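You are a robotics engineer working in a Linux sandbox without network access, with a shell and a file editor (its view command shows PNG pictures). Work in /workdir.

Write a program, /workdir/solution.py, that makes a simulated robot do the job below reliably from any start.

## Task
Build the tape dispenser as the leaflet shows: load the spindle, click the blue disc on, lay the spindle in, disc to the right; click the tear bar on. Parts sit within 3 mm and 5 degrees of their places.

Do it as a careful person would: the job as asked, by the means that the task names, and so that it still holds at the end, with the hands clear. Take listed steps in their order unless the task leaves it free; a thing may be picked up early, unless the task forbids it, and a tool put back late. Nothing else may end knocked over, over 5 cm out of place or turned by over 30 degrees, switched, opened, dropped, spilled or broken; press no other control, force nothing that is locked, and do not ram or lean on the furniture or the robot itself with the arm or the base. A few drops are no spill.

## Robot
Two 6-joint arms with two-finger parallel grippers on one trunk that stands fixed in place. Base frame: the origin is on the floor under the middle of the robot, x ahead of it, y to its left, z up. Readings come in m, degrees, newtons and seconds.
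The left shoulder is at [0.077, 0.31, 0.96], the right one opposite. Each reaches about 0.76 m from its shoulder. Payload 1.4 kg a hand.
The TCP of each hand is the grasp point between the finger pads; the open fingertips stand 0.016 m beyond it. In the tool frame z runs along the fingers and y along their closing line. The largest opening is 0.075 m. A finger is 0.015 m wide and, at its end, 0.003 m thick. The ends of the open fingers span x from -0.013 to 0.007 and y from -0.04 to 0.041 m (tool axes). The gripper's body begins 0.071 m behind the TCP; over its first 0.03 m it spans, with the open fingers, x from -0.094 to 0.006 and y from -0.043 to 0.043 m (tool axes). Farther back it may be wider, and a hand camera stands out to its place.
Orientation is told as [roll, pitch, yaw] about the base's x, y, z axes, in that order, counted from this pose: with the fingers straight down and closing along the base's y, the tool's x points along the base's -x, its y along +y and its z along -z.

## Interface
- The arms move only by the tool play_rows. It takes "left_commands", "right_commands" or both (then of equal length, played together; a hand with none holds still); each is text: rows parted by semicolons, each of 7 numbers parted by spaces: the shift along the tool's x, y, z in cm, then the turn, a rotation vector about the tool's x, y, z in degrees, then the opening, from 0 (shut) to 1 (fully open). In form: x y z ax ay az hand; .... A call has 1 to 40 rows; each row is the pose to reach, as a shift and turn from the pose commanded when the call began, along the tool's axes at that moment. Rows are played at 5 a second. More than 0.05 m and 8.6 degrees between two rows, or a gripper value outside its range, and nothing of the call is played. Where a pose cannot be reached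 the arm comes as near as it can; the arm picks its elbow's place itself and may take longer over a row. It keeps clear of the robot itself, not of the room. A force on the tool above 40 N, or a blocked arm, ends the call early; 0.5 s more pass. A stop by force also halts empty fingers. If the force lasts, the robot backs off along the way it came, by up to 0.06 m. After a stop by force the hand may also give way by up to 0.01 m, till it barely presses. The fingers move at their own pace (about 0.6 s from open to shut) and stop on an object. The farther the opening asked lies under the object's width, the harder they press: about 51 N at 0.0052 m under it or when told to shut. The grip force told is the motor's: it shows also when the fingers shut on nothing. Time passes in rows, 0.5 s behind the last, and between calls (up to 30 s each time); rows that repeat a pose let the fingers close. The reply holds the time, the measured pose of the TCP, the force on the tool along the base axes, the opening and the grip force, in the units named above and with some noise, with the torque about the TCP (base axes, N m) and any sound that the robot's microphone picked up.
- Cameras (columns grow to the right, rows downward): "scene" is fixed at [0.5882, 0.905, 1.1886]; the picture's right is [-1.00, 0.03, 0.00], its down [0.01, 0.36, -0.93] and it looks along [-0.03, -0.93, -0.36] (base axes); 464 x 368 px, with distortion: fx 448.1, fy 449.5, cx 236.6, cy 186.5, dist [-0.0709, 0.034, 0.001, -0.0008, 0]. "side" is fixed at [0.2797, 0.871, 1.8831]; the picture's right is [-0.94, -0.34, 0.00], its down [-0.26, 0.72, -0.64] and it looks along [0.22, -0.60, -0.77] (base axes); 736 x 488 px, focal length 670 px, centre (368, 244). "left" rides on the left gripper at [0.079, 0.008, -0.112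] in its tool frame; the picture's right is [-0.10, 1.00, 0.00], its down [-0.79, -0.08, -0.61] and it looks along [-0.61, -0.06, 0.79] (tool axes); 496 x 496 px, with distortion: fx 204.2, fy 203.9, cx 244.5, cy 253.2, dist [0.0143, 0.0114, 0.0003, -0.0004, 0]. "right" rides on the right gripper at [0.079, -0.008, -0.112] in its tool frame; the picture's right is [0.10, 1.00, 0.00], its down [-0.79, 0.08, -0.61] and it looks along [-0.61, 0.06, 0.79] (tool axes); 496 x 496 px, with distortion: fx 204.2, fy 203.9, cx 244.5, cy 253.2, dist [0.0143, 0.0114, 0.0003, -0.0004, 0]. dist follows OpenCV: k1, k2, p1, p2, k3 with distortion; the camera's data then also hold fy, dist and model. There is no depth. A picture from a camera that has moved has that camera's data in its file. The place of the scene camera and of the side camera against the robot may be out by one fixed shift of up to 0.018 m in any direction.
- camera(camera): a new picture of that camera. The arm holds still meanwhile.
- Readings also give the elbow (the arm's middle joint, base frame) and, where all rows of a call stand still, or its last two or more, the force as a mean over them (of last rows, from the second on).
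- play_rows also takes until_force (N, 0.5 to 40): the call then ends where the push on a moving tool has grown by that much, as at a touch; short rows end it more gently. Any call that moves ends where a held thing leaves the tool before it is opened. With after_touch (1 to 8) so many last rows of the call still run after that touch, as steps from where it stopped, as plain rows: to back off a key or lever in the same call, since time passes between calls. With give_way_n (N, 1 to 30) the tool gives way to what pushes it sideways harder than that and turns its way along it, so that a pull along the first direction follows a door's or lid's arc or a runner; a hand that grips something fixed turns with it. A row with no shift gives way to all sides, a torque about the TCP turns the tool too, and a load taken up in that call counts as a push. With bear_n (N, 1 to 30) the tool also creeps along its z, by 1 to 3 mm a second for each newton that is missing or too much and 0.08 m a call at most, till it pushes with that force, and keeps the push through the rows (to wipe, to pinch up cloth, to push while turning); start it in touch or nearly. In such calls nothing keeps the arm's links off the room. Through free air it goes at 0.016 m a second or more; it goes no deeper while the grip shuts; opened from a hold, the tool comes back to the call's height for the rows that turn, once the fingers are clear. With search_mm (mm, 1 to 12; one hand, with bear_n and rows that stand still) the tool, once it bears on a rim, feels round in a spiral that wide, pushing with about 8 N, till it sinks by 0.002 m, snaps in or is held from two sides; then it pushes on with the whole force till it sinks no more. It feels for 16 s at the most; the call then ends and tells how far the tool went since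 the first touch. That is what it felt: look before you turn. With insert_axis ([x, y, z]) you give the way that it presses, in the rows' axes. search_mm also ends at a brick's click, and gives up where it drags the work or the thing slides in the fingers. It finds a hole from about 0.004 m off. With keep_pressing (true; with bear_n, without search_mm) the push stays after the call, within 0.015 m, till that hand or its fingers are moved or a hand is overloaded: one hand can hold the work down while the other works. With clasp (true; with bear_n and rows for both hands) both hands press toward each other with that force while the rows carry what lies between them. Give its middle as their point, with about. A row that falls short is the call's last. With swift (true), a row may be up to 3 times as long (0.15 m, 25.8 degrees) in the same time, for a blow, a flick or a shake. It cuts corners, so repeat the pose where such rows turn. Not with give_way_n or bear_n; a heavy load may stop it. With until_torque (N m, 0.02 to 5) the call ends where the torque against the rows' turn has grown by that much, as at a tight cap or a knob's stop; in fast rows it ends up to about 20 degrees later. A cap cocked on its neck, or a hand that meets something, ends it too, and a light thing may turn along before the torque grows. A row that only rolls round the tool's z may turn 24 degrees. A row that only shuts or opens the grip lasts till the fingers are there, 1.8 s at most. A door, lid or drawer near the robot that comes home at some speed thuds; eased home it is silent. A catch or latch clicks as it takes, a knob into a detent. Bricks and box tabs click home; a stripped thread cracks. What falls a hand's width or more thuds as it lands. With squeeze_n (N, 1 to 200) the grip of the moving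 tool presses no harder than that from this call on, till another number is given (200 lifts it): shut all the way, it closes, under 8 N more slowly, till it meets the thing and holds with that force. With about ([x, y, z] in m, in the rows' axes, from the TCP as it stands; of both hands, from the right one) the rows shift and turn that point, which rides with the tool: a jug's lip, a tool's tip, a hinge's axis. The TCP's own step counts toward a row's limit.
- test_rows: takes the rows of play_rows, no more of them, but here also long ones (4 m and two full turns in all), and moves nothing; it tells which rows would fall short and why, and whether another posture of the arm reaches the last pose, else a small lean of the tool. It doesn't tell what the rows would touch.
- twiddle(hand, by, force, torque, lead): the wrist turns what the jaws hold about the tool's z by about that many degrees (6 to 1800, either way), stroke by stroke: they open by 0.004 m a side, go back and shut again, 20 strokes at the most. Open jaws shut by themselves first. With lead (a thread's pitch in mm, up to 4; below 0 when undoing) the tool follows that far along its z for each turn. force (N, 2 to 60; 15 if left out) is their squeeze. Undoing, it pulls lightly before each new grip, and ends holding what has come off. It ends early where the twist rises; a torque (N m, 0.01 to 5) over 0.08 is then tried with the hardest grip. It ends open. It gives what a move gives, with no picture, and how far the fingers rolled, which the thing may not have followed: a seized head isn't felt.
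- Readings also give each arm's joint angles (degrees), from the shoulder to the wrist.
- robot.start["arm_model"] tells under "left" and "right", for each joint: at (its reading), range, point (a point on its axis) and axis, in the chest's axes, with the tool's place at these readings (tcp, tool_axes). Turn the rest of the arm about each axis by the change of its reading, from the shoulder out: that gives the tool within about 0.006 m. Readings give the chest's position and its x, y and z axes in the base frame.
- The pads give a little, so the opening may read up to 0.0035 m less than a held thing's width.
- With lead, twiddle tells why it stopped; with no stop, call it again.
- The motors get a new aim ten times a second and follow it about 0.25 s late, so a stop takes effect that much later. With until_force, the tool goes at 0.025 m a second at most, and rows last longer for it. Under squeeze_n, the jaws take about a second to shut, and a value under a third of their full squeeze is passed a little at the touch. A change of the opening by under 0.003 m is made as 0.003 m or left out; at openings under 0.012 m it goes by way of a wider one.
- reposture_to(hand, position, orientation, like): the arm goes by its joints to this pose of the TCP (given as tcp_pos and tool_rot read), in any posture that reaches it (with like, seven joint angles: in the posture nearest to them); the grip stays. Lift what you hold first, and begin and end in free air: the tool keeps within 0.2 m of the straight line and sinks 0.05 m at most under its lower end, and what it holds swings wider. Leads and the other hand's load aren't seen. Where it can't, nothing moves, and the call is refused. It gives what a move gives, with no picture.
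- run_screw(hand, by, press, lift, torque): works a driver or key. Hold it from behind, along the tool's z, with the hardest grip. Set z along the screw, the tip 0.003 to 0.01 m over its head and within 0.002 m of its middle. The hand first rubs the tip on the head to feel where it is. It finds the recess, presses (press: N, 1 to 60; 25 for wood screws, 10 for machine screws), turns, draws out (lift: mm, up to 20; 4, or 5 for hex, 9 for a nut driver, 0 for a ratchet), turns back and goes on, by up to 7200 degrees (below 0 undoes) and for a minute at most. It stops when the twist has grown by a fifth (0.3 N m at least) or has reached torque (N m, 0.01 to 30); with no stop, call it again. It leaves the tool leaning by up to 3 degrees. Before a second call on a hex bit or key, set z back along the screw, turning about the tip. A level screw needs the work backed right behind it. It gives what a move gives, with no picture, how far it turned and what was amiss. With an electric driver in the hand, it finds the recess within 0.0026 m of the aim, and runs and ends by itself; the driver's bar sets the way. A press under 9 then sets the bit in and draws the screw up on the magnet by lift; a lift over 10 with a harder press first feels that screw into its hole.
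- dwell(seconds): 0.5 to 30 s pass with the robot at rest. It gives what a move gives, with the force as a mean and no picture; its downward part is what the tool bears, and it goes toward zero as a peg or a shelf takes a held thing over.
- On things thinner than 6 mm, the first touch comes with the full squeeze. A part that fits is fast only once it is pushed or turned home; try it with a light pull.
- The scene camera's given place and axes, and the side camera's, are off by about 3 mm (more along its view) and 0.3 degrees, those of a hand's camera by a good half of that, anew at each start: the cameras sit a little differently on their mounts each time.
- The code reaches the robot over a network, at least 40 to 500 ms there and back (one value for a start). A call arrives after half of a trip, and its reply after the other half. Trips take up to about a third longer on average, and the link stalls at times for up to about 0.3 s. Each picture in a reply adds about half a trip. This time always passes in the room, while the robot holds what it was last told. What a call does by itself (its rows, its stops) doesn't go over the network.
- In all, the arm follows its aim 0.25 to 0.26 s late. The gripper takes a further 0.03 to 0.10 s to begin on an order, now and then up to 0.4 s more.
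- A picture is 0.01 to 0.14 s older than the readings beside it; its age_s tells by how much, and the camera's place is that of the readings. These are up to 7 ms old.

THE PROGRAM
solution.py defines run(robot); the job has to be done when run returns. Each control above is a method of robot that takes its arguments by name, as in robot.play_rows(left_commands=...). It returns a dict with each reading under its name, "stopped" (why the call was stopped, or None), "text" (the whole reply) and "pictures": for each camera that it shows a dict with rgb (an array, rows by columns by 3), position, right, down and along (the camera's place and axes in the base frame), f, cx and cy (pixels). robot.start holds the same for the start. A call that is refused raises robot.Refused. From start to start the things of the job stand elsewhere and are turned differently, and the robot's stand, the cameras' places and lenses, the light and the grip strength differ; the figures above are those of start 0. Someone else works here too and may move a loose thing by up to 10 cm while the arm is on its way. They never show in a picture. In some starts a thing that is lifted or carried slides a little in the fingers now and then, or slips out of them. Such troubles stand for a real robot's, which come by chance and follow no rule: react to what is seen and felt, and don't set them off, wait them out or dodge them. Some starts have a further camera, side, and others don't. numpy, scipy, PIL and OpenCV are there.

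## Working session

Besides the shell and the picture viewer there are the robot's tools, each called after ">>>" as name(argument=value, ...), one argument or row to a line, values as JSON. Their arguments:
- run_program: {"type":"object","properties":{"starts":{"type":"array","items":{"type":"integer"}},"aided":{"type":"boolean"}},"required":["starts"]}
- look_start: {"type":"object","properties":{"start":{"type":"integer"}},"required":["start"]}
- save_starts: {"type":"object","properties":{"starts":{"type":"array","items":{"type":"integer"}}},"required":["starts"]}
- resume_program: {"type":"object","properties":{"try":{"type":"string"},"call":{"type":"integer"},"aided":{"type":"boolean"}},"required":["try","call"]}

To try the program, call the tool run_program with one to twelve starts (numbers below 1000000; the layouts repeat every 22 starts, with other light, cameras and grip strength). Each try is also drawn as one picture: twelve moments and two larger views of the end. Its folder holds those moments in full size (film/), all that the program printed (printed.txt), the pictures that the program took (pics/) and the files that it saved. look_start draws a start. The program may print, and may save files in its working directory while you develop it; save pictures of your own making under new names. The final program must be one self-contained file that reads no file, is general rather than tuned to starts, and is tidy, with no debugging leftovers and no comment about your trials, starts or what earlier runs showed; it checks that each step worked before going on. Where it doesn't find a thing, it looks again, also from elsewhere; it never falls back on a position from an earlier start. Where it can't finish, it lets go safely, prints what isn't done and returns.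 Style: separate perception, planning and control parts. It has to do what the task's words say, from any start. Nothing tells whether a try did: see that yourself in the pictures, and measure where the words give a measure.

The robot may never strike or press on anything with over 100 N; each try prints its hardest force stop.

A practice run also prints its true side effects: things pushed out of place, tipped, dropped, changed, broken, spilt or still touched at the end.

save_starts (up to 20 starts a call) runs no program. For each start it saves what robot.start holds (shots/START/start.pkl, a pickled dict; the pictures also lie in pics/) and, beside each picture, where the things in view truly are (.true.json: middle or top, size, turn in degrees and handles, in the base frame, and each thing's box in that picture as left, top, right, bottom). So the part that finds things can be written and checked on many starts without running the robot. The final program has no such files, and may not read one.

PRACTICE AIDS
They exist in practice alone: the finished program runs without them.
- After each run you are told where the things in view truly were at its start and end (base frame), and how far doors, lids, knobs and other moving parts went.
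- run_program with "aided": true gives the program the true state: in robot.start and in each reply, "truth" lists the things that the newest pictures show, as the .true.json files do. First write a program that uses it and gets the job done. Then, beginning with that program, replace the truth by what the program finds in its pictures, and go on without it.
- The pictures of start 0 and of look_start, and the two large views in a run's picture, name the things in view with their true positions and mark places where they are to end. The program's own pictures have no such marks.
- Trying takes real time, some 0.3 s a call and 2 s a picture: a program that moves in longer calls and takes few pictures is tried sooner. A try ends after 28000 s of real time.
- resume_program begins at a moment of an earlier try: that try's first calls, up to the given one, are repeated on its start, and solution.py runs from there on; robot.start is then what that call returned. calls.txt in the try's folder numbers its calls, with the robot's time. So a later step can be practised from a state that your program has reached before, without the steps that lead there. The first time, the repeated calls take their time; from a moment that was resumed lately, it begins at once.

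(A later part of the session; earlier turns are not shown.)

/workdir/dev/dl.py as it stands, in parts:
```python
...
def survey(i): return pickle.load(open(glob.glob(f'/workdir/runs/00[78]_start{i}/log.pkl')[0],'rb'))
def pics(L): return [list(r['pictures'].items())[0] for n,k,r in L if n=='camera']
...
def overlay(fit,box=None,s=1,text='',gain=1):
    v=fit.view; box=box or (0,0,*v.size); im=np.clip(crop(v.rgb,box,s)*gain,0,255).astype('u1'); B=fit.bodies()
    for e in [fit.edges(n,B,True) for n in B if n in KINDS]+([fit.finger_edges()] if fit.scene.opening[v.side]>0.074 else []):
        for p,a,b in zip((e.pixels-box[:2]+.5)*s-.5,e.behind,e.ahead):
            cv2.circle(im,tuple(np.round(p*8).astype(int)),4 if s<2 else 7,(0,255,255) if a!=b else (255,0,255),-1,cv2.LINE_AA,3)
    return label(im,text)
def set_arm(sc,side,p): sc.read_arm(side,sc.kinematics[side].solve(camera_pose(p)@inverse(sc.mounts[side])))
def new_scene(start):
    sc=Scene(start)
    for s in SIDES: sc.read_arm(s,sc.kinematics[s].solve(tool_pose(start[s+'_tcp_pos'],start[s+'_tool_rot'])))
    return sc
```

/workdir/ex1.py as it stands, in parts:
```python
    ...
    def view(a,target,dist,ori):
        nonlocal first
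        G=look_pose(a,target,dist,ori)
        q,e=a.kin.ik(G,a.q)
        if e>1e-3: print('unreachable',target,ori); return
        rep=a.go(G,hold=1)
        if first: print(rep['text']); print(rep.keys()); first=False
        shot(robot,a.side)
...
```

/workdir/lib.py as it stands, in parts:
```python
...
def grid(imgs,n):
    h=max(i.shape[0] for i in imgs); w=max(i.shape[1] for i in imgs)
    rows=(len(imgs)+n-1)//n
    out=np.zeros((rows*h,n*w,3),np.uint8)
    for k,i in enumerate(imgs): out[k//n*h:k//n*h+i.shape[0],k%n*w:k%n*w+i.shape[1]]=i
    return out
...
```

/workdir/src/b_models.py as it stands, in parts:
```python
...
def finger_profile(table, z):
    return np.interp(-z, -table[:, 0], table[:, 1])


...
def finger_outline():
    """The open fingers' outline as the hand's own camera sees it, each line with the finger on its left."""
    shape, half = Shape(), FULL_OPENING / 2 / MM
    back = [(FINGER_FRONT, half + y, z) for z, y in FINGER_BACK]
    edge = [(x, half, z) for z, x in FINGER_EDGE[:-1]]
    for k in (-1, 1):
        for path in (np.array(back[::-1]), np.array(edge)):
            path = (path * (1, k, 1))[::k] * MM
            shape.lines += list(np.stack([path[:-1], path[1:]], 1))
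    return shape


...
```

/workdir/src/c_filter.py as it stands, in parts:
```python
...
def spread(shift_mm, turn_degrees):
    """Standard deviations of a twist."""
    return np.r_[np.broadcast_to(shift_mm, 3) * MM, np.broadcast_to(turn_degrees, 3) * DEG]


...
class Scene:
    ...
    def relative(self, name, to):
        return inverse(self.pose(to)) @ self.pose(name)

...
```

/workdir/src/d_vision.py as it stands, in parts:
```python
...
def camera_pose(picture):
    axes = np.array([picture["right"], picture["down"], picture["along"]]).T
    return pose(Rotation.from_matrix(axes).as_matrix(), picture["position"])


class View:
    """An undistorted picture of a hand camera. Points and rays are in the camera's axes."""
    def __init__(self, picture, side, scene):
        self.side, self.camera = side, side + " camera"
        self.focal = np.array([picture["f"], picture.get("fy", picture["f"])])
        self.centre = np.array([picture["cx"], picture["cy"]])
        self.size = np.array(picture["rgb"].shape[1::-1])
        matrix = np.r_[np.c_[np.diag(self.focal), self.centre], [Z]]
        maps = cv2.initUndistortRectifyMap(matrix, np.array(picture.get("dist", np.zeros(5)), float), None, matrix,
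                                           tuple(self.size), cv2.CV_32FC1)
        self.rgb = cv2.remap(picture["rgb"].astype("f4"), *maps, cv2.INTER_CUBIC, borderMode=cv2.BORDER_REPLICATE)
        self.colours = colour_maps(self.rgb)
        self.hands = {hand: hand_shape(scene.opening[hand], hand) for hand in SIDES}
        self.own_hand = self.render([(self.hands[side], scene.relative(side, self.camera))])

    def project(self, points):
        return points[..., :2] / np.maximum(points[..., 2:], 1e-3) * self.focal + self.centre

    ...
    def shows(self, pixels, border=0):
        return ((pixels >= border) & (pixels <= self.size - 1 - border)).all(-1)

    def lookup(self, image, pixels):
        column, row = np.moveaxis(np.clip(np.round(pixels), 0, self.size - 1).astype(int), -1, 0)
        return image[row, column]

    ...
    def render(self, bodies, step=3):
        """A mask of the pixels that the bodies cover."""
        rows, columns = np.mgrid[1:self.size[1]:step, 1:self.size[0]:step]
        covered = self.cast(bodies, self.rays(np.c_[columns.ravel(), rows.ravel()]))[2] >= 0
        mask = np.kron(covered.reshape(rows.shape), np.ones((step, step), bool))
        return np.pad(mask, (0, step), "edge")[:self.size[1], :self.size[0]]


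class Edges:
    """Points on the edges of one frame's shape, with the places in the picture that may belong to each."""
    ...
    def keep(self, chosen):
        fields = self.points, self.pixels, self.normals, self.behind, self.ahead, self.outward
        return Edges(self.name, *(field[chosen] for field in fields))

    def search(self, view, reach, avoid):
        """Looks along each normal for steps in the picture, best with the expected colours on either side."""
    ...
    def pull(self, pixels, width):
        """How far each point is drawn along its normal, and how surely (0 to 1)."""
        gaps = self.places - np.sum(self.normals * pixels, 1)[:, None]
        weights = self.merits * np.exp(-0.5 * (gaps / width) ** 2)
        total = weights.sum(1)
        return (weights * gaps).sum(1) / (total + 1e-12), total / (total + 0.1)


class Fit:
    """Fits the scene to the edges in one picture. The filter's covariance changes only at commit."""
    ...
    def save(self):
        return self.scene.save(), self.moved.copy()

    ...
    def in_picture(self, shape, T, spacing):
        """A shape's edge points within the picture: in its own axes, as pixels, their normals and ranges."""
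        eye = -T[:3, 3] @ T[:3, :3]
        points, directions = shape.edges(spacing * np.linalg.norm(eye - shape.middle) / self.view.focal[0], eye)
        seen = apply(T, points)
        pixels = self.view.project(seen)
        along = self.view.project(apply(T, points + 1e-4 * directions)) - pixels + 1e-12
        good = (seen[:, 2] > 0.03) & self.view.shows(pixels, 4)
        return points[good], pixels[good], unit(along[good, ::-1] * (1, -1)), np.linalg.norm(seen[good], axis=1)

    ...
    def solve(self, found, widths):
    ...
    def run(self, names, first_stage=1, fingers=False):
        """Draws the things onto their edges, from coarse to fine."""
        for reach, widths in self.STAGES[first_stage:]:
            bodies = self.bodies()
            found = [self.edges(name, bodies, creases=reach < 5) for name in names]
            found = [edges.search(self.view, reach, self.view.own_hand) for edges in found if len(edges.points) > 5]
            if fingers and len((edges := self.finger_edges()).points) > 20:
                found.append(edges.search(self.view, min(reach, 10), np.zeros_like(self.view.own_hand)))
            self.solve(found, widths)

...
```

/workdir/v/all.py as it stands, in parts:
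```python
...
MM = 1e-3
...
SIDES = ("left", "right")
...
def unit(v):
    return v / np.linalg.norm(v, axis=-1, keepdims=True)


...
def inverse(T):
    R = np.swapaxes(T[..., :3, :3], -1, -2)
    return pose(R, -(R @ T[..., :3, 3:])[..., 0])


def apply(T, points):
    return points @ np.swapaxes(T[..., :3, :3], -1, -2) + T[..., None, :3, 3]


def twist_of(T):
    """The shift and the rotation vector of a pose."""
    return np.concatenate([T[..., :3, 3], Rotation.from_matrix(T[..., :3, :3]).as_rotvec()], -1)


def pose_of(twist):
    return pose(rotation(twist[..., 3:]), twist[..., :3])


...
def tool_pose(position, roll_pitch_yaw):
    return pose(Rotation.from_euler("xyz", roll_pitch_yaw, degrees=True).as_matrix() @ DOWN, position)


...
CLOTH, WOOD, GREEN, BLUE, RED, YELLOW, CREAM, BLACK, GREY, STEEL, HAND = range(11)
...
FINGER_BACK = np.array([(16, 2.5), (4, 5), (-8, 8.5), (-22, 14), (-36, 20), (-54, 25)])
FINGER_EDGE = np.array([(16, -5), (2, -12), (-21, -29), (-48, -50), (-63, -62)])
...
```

View /workdir/v/a.png

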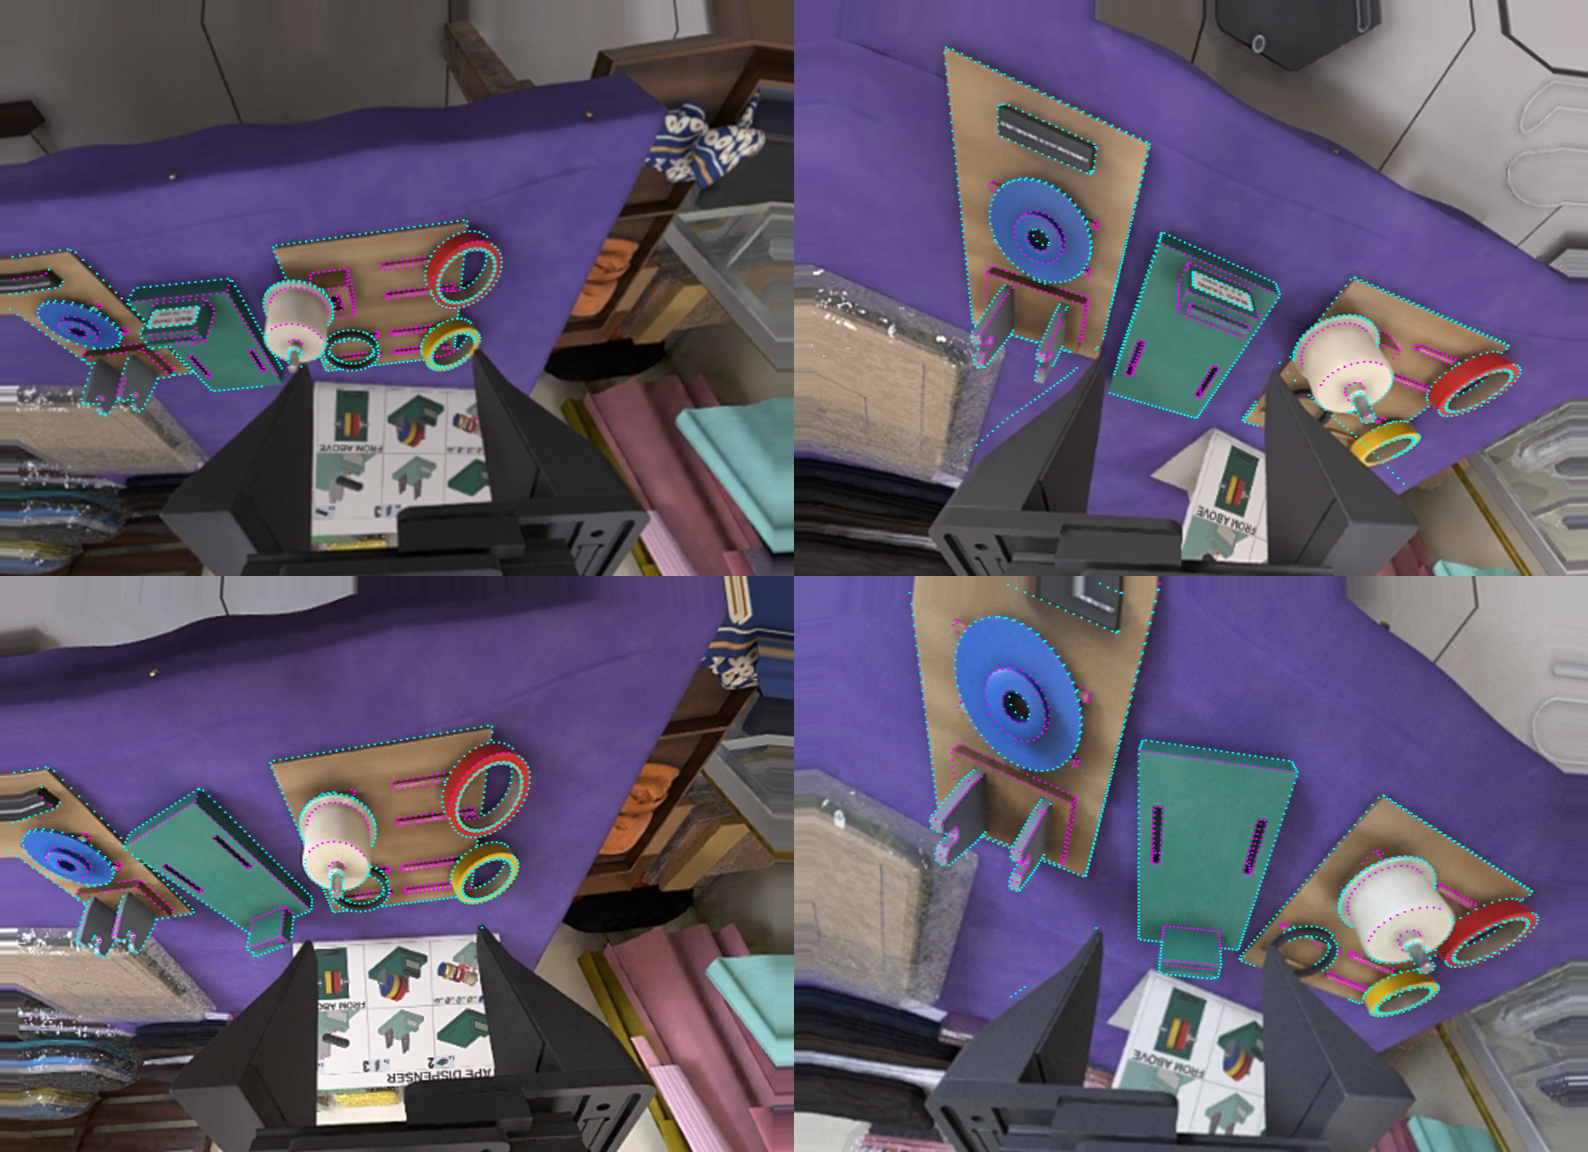

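```bash
cd /workdir; python - <<'EOF'
import re
s=open('src/d_vision.py').read()
s=s.replace("""        self.own_hand = self.render([(self.hands[side], scene.relative(side, self.camera))])
""","""        self.beyond = ~self.shows(np.stack(maps, -1), 3)
        self.hidden = self.beyond | self.render([(self.hands[side], scene.relative(side, self.camera))])
""").replace("self.view.search","").replace("self.view.own_hand) for edges","self.view.hidden) for edges").replace("np.zeros_like(self.view.own_hand)","self.view.beyond").replace("self.view.own_hand","self.view.hidden")
s=s.replace("good = (seen[:, 2] > 0.03) & self.view.shows(pixels, 4)","good = (seen[:, 2] > 0.03) & self.view.shows(pixels, 4) & ~self.view.lookup(self.view.beyond, pixels)")
open('src/d_vision.py','w').write(s)
s=open('src/b_models.py').read()
s=s.replace("path = (path * (1, k, 1))[::k] * MM","path = (path * (1, k, 1))[::-k] * MM")
open('src/b_models.py','w').write(s)
EOF
cat > dev/t2.py <<'EOF'
from dl import *
for i in (0,3,7):
    L=survey(i); sc=new_scene(L[0][2]); rep=L[0][2]
    for n,k,r in L:
        if n!='camera': rep=r
        if n in('camera','start'):
            for s,p in r['pictures'].items():
                if s=='left': print(i,twist_of(inverse(sc.mounts[s])@inverse(tool_pose(rep[s+'_tcp_pos'],rep[s+'_tool_rot']))@camera_pose(p))*U,rep['chest position'])
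ims=[]
for i,j in ((0,6),(5,5),(10,7),(21,5)):
    L=survey(i); sc=new_scene(L[0][2]); side,p=pics(L)[j]; set_arm(sc,side,p); f=Fit(sc,View(p,side,sc)); f.run([],1,True); ims.append(overlay(f,(60,200,440,350),3.5,gain=1.6))
save('a',grid(ims[:3],1))
EOF
cd dev; python t2.py
```

```text
0 [-0.65 -0.17 -0.21 -0.05  0.05  0.  ] [-0.0, -0.0003, 0.96]
0 [-0.4  -0.39 -0.05 -0.04  0.11 -0.06] [-0.0, -0.0003, 0.96]
0 [-0.45 -0.93 -0.09 -0.05 -0.23  0.12] [-0.0, -0.0003, 0.96]
0 [-0.59 -0.11  0.33 -0.15  0.1  -0.06] [-0.0, -0.0003, 0.96]
0 [-0.23 -0.25  0.01 -0.06  0.01 -0.02] [-0.0, -0.0003, 0.96]
3 [-0.56  0.1  -0.02 -0.08 -0.02 -0.  ] [-0.0, -0.0001, 0.9599]
3 [-0.35 -0.09 -0.21 -0.11  0.03 -0.03] [-0.0, -0.0001, 0.9599]
3 [-0.13 -0.1   0.73 -0.28 -0.29  0.21] [-0.0, -0.0001, 0.9599]
3 [-0.8  -0.17 -0.24 -0.12  0.26 -0.14] [-0.0, -0.0001, 0.9599]
3 [-0.6   0.05  0.14 -0.08 -0.08 -0.06] [-0.0, -0.0001, 0.9599]
7 [ 0.03  0.12  0.17 -0.07 -0.1   0.06] [0.0002, 0.0001, 0.9599]
7 [-0.59  0.33  0.25 -0.09  0.1  -0.16] [0.0002, 0.0001, 0.9599]
7 [ 0.82 -0.21  1.18 -0.36 -0.59  0.23] [0.0002, 0.0001, 0.9599]
7 [-0.32  0.43  0.6  -0.18  0.18 -0.08] [0.0002, 0.0001, 0.9599]
7 [ 0.04  0.42  0.37 -0.02 -0.17  0.05] [0.0002, 0.0001, 0.9599]
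```

View /workdir/v/a.png

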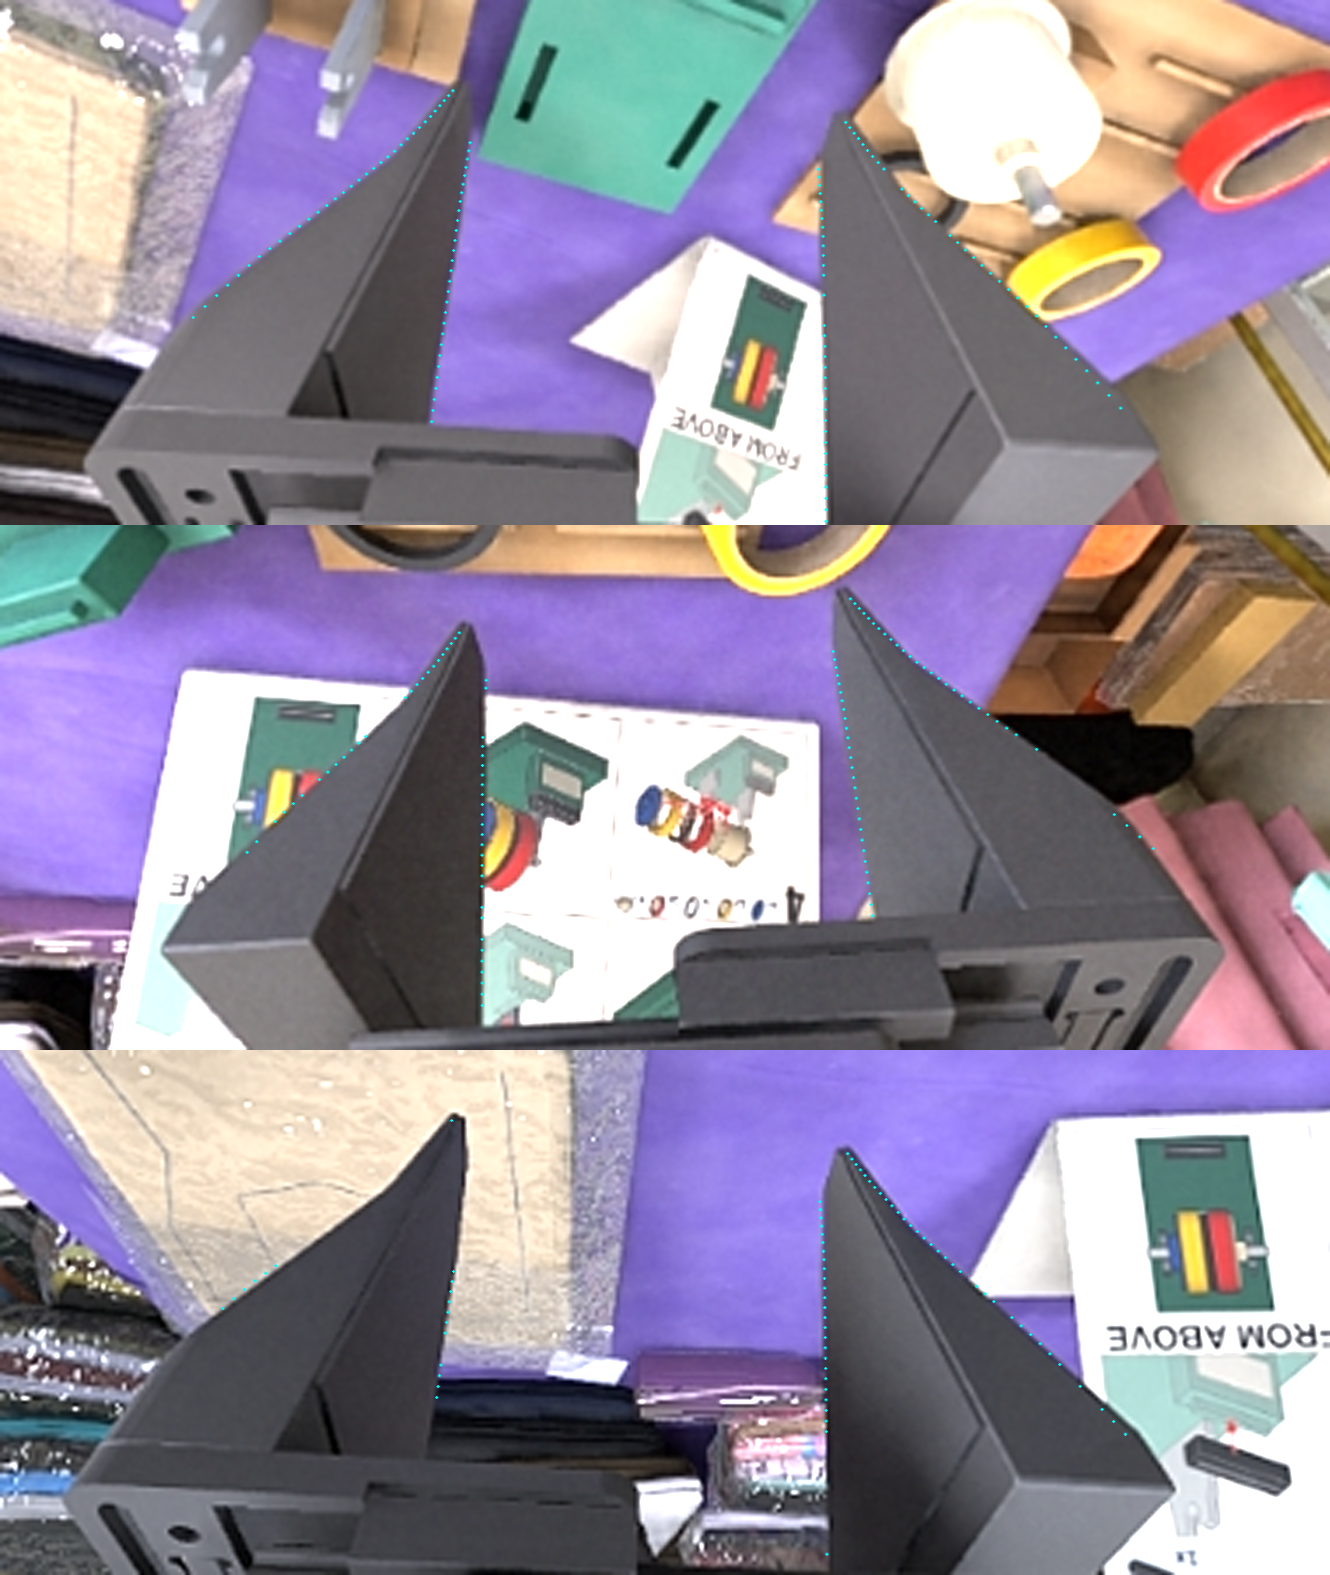

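```bash
cd /workdir/dev; cat > fing.py <<'EOF'
from dl import *
import dl
ZB=np.array([14,8,2,-4,-10,-17,-24,-32,-42,-52.]); ZE=np.array([15,9,2,-8,-21,-34,-48.])
yb=finger_profile(FINGER_BACK,ZB); ye=0*ZE; xe=finger_profile(FINGER_EDGE,ZE); par=np.r_[yb,ye]; p0=par.copy()
zb=np.arange(13,-52,-1.5); ze=np.arange(14,-48,-1.5)
def pts(par):
    out=[]
    for k in (-1,1):
        out.append(np.c_[0*zb+7,k*(37.45+np.interp(-zb,-ZB,par[:len(ZB)])),zb]); out.append(np.c_[np.interp(-ze,-ZE,xe),k*(37.45+np.interp(-ze,-ZE,par[len(ZB):])),ze])
    return [o*MM for o in out]
DP=[np.concatenate(pts(par+np.eye(len(par))[m]))-np.concatenate(pts(par)) for m in range(len(par))]
G=[]
for i in range(22):
    L=survey(i); sc=new_scene(L[0][2])
    for s in SIDES:
        V=[View(p,s,sc) for side,p in pics(L)+[(s,L[0][2]['pictures'][s])] if side==s]
        for v in V: v.rgb=v.rgb[:370].copy(); v.colours=v.colours[:370].astype('f2')
        G.append([s,V,np.zeros(6),sc.mounts[s]])
for it,(reach,ws) in enumerate([(8,(3,2,1.5)),(4,(1.5,1,1)),(3,(.7,.7,.7))]):
    obs=[]
    for s,V,d,M in G:
        T=inverse(M@pose_of(d)); E=[]
        for v in V:
            PP=pts(par); px=[v.project(apply(T,P)) for P in PP]; N=np.concatenate([unit(np.gradient(p,axis=0)[:,::-1]*(1,-1))*sg for p,sg in zip(px,(-1,1,1,-1))]); px=np.concatenate(px)
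            ah=v.lookup(v.colours,px+6*N).argmax(1); ok=(ah<=CREAM)&(px[:,1]<345)
            E.append((v,ok,Edges(s,px,px,N,np.full(len(px),HAND),ah,px[:,0]).keep(ok).search(v,reach,v.beyond)) if ok.sum()>5 else None)
        obs.append([e for e in E if e])
    for w in ws:
        n=len(par)+6*len(G); H=np.zeros((n,n)); g=np.zeros(n); R=[]; P=np.concatenate(pts(par))
        for m,((s,V,d,M),E) in enumerate(zip(G,obs)):
            T=inverse(M@pose_of(d))
            for v,ok,e in E:
                seen=apply(T,P[ok]); r,su=e.pull(v.project(seen),w); sc_=e.normals*v.focal/seen[:,2:]; sl=np.c_[sc_,-np.sum(sc_*seen[:,:2],1)/seen[:,2]]
                J=np.c_[np.array([np.sum((sl@T[:3,:3])*D[ok],1) for D in DP]).T,-sl,-np.cross(seen,sl)]; ix=np.r_[np.arange(len(par)),len(par)+6*m+np.arange(6)]
                W=su/w**2/4; H[np.ix_(ix,ix)]+=J.T@(J*W[:,None]); g[ix]+=J.T@(W*r); R.append(np.c_[r,su])
        pr=np.r_[[3.]*len(par),np.tile(spread(2,.17),len(G))]**-2; x=np.r_[par-p0,np.concatenate([a[2] for a in G])]
        dx=np.linalg.solve(H+np.diag(pr),g-pr*x); par=par+dx[:len(par)]
        for m,a in enumerate(G): a[2]=a[2]+dx[len(par)+6*m:][:6]
    R=np.concatenate(R); print(R[:,1].mean(),np.sqrt(np.sum(R[:,1]*R[:,0]**2)/R[:,1].sum()))
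print(np.c_[ZB,par[:len(ZB)]].tolist()); print(np.c_[ZE,xe,par[len(ZB):]].round(2).tolist())
for s in SIDES: D=np.array([a[2]*U for a in G if a[0]==s]); print(s,D.mean(0),D.std(0),np.abs(D).max(0))
EOF
time python fing.py
```

```text
0.7957630343737772 0.5170110197846995
0.7910759983523411 0.29408955571507706
0.7783436757889779 0.2301343927213831
[[14.0, 0.7397092055370743], [8.0, 2.1217369494968135], [2.0, 3.1461007997488593], [-4.0, 4.295467907519491], [-10.0, 5.152683548773774], [-17.0, 6.990703981865633], [-24.0, 10.015326589075555], [-32.0, 13.322941289704811], [-42.0, 17.617544117375186], [-52.0, 21.514119204250843]]
[[15.0, -5.5, -0.05], [9.0, -8.5, -0.49], [2.0, -12.0, -1.09], [-8.0, -19.39, -1.09], [-21.0, -29.0, -0.71], [-34.0, -39.11, -0.36], [-48.0, -50.0, -0.21]]
left [-0.09  1.38 -0.28 -0.05 -0.02  0.03] [1.16 1.05 1.7  0.05 0.04 0.07] [2.8  3.35 3.71 0.14 0.09 0.16]
right [ 0.14  1.72  0.95 -0.02  0.05  0.05] [1.06 0.94 2.09 0.05 0.04 0.08] [2.76 3.27 4.85 0.11 0.11 0.16]
real	0m13.581s
user	0m23.368s
sys	0m1.610s
```

```bash
cd /workdir/dev; python - <<'EOF'
s=open('fing.py').read()
s=s.replace("par=np.r_[yb,ye]","par=np.r_[yb,ye,0,0]").replace("np.c_[0*zb+7,","np.c_[7+par[-2]+par[-1]*(13-zb)/60,").replace("par[len(ZB):])),ze]","par[len(ZB):-2])),ze]").replace("xe,par[len(ZB):]]","xe,par[len(ZB):-2]]")
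s=s.replace("        dx=np.linalg.solve(H+np.diag(pr),g-pr*x)","        A=np.c_[np.zeros((6,len(par))),np.tile(np.eye(6),len(G))/len(G)]/spread(.05,.005)[:,None]; H+=A.T@A; g-=A.T@A@x\n        dx=np.linalg.solve(H+np.diag(pr),g-pr*x)")
s=s.replace("print(np.c_[ZB,par[:len(ZB)]].tolist())","print(par[-2:],np.c_[ZB,par[:len(ZB)]].round(2).tolist())").replace("(3,(.7,.7,.7))]","(3,(.7,.7,.7)),(3,(.7,.7,.7))]")
open('fing.py','w').write(s)
EOF
python fing.py
```

```text
0.7962548247511451 0.5067107985550129
0.7916134029078863 0.2692744637172414
0.7787953697798202 0.2100312102349891
0.7777531076270089 0.20773897931656857
[1.74 1.49] [[14.0, 0.46], [8.0, 1.96], [2.0, 2.85], [-4.0, 3.81], [-10.0, 4.65], [-17.0, 6.12], [-24.0, 8.92], [-32.0, 12.01], [-42.0, 15.94], [-52.0, 19.74]]
[[15.0, -5.5, 0.09], [9.0, -8.5, -0.33], [2.0, -12.0, -0.93], [-8.0, -19.39, -0.85], [-21.0, -29.0, -0.49], [-34.0, -39.11, -0.1], [-48.0, -50.0, 0.21]]
left [-0.35 -0.11 -0.63 -0.    0.02  0.09] [1.14 1.01 1.71 0.06 0.05 0.07] [3.03 2.43 4.06 0.11 0.11 0.23]
right [ 0.42  0.13  0.62  0.   -0.01 -0.08] [1.05 0.9  2.11 0.05 0.04 0.07] [2.42 1.67 4.56 0.1  0.11 0.26]
```

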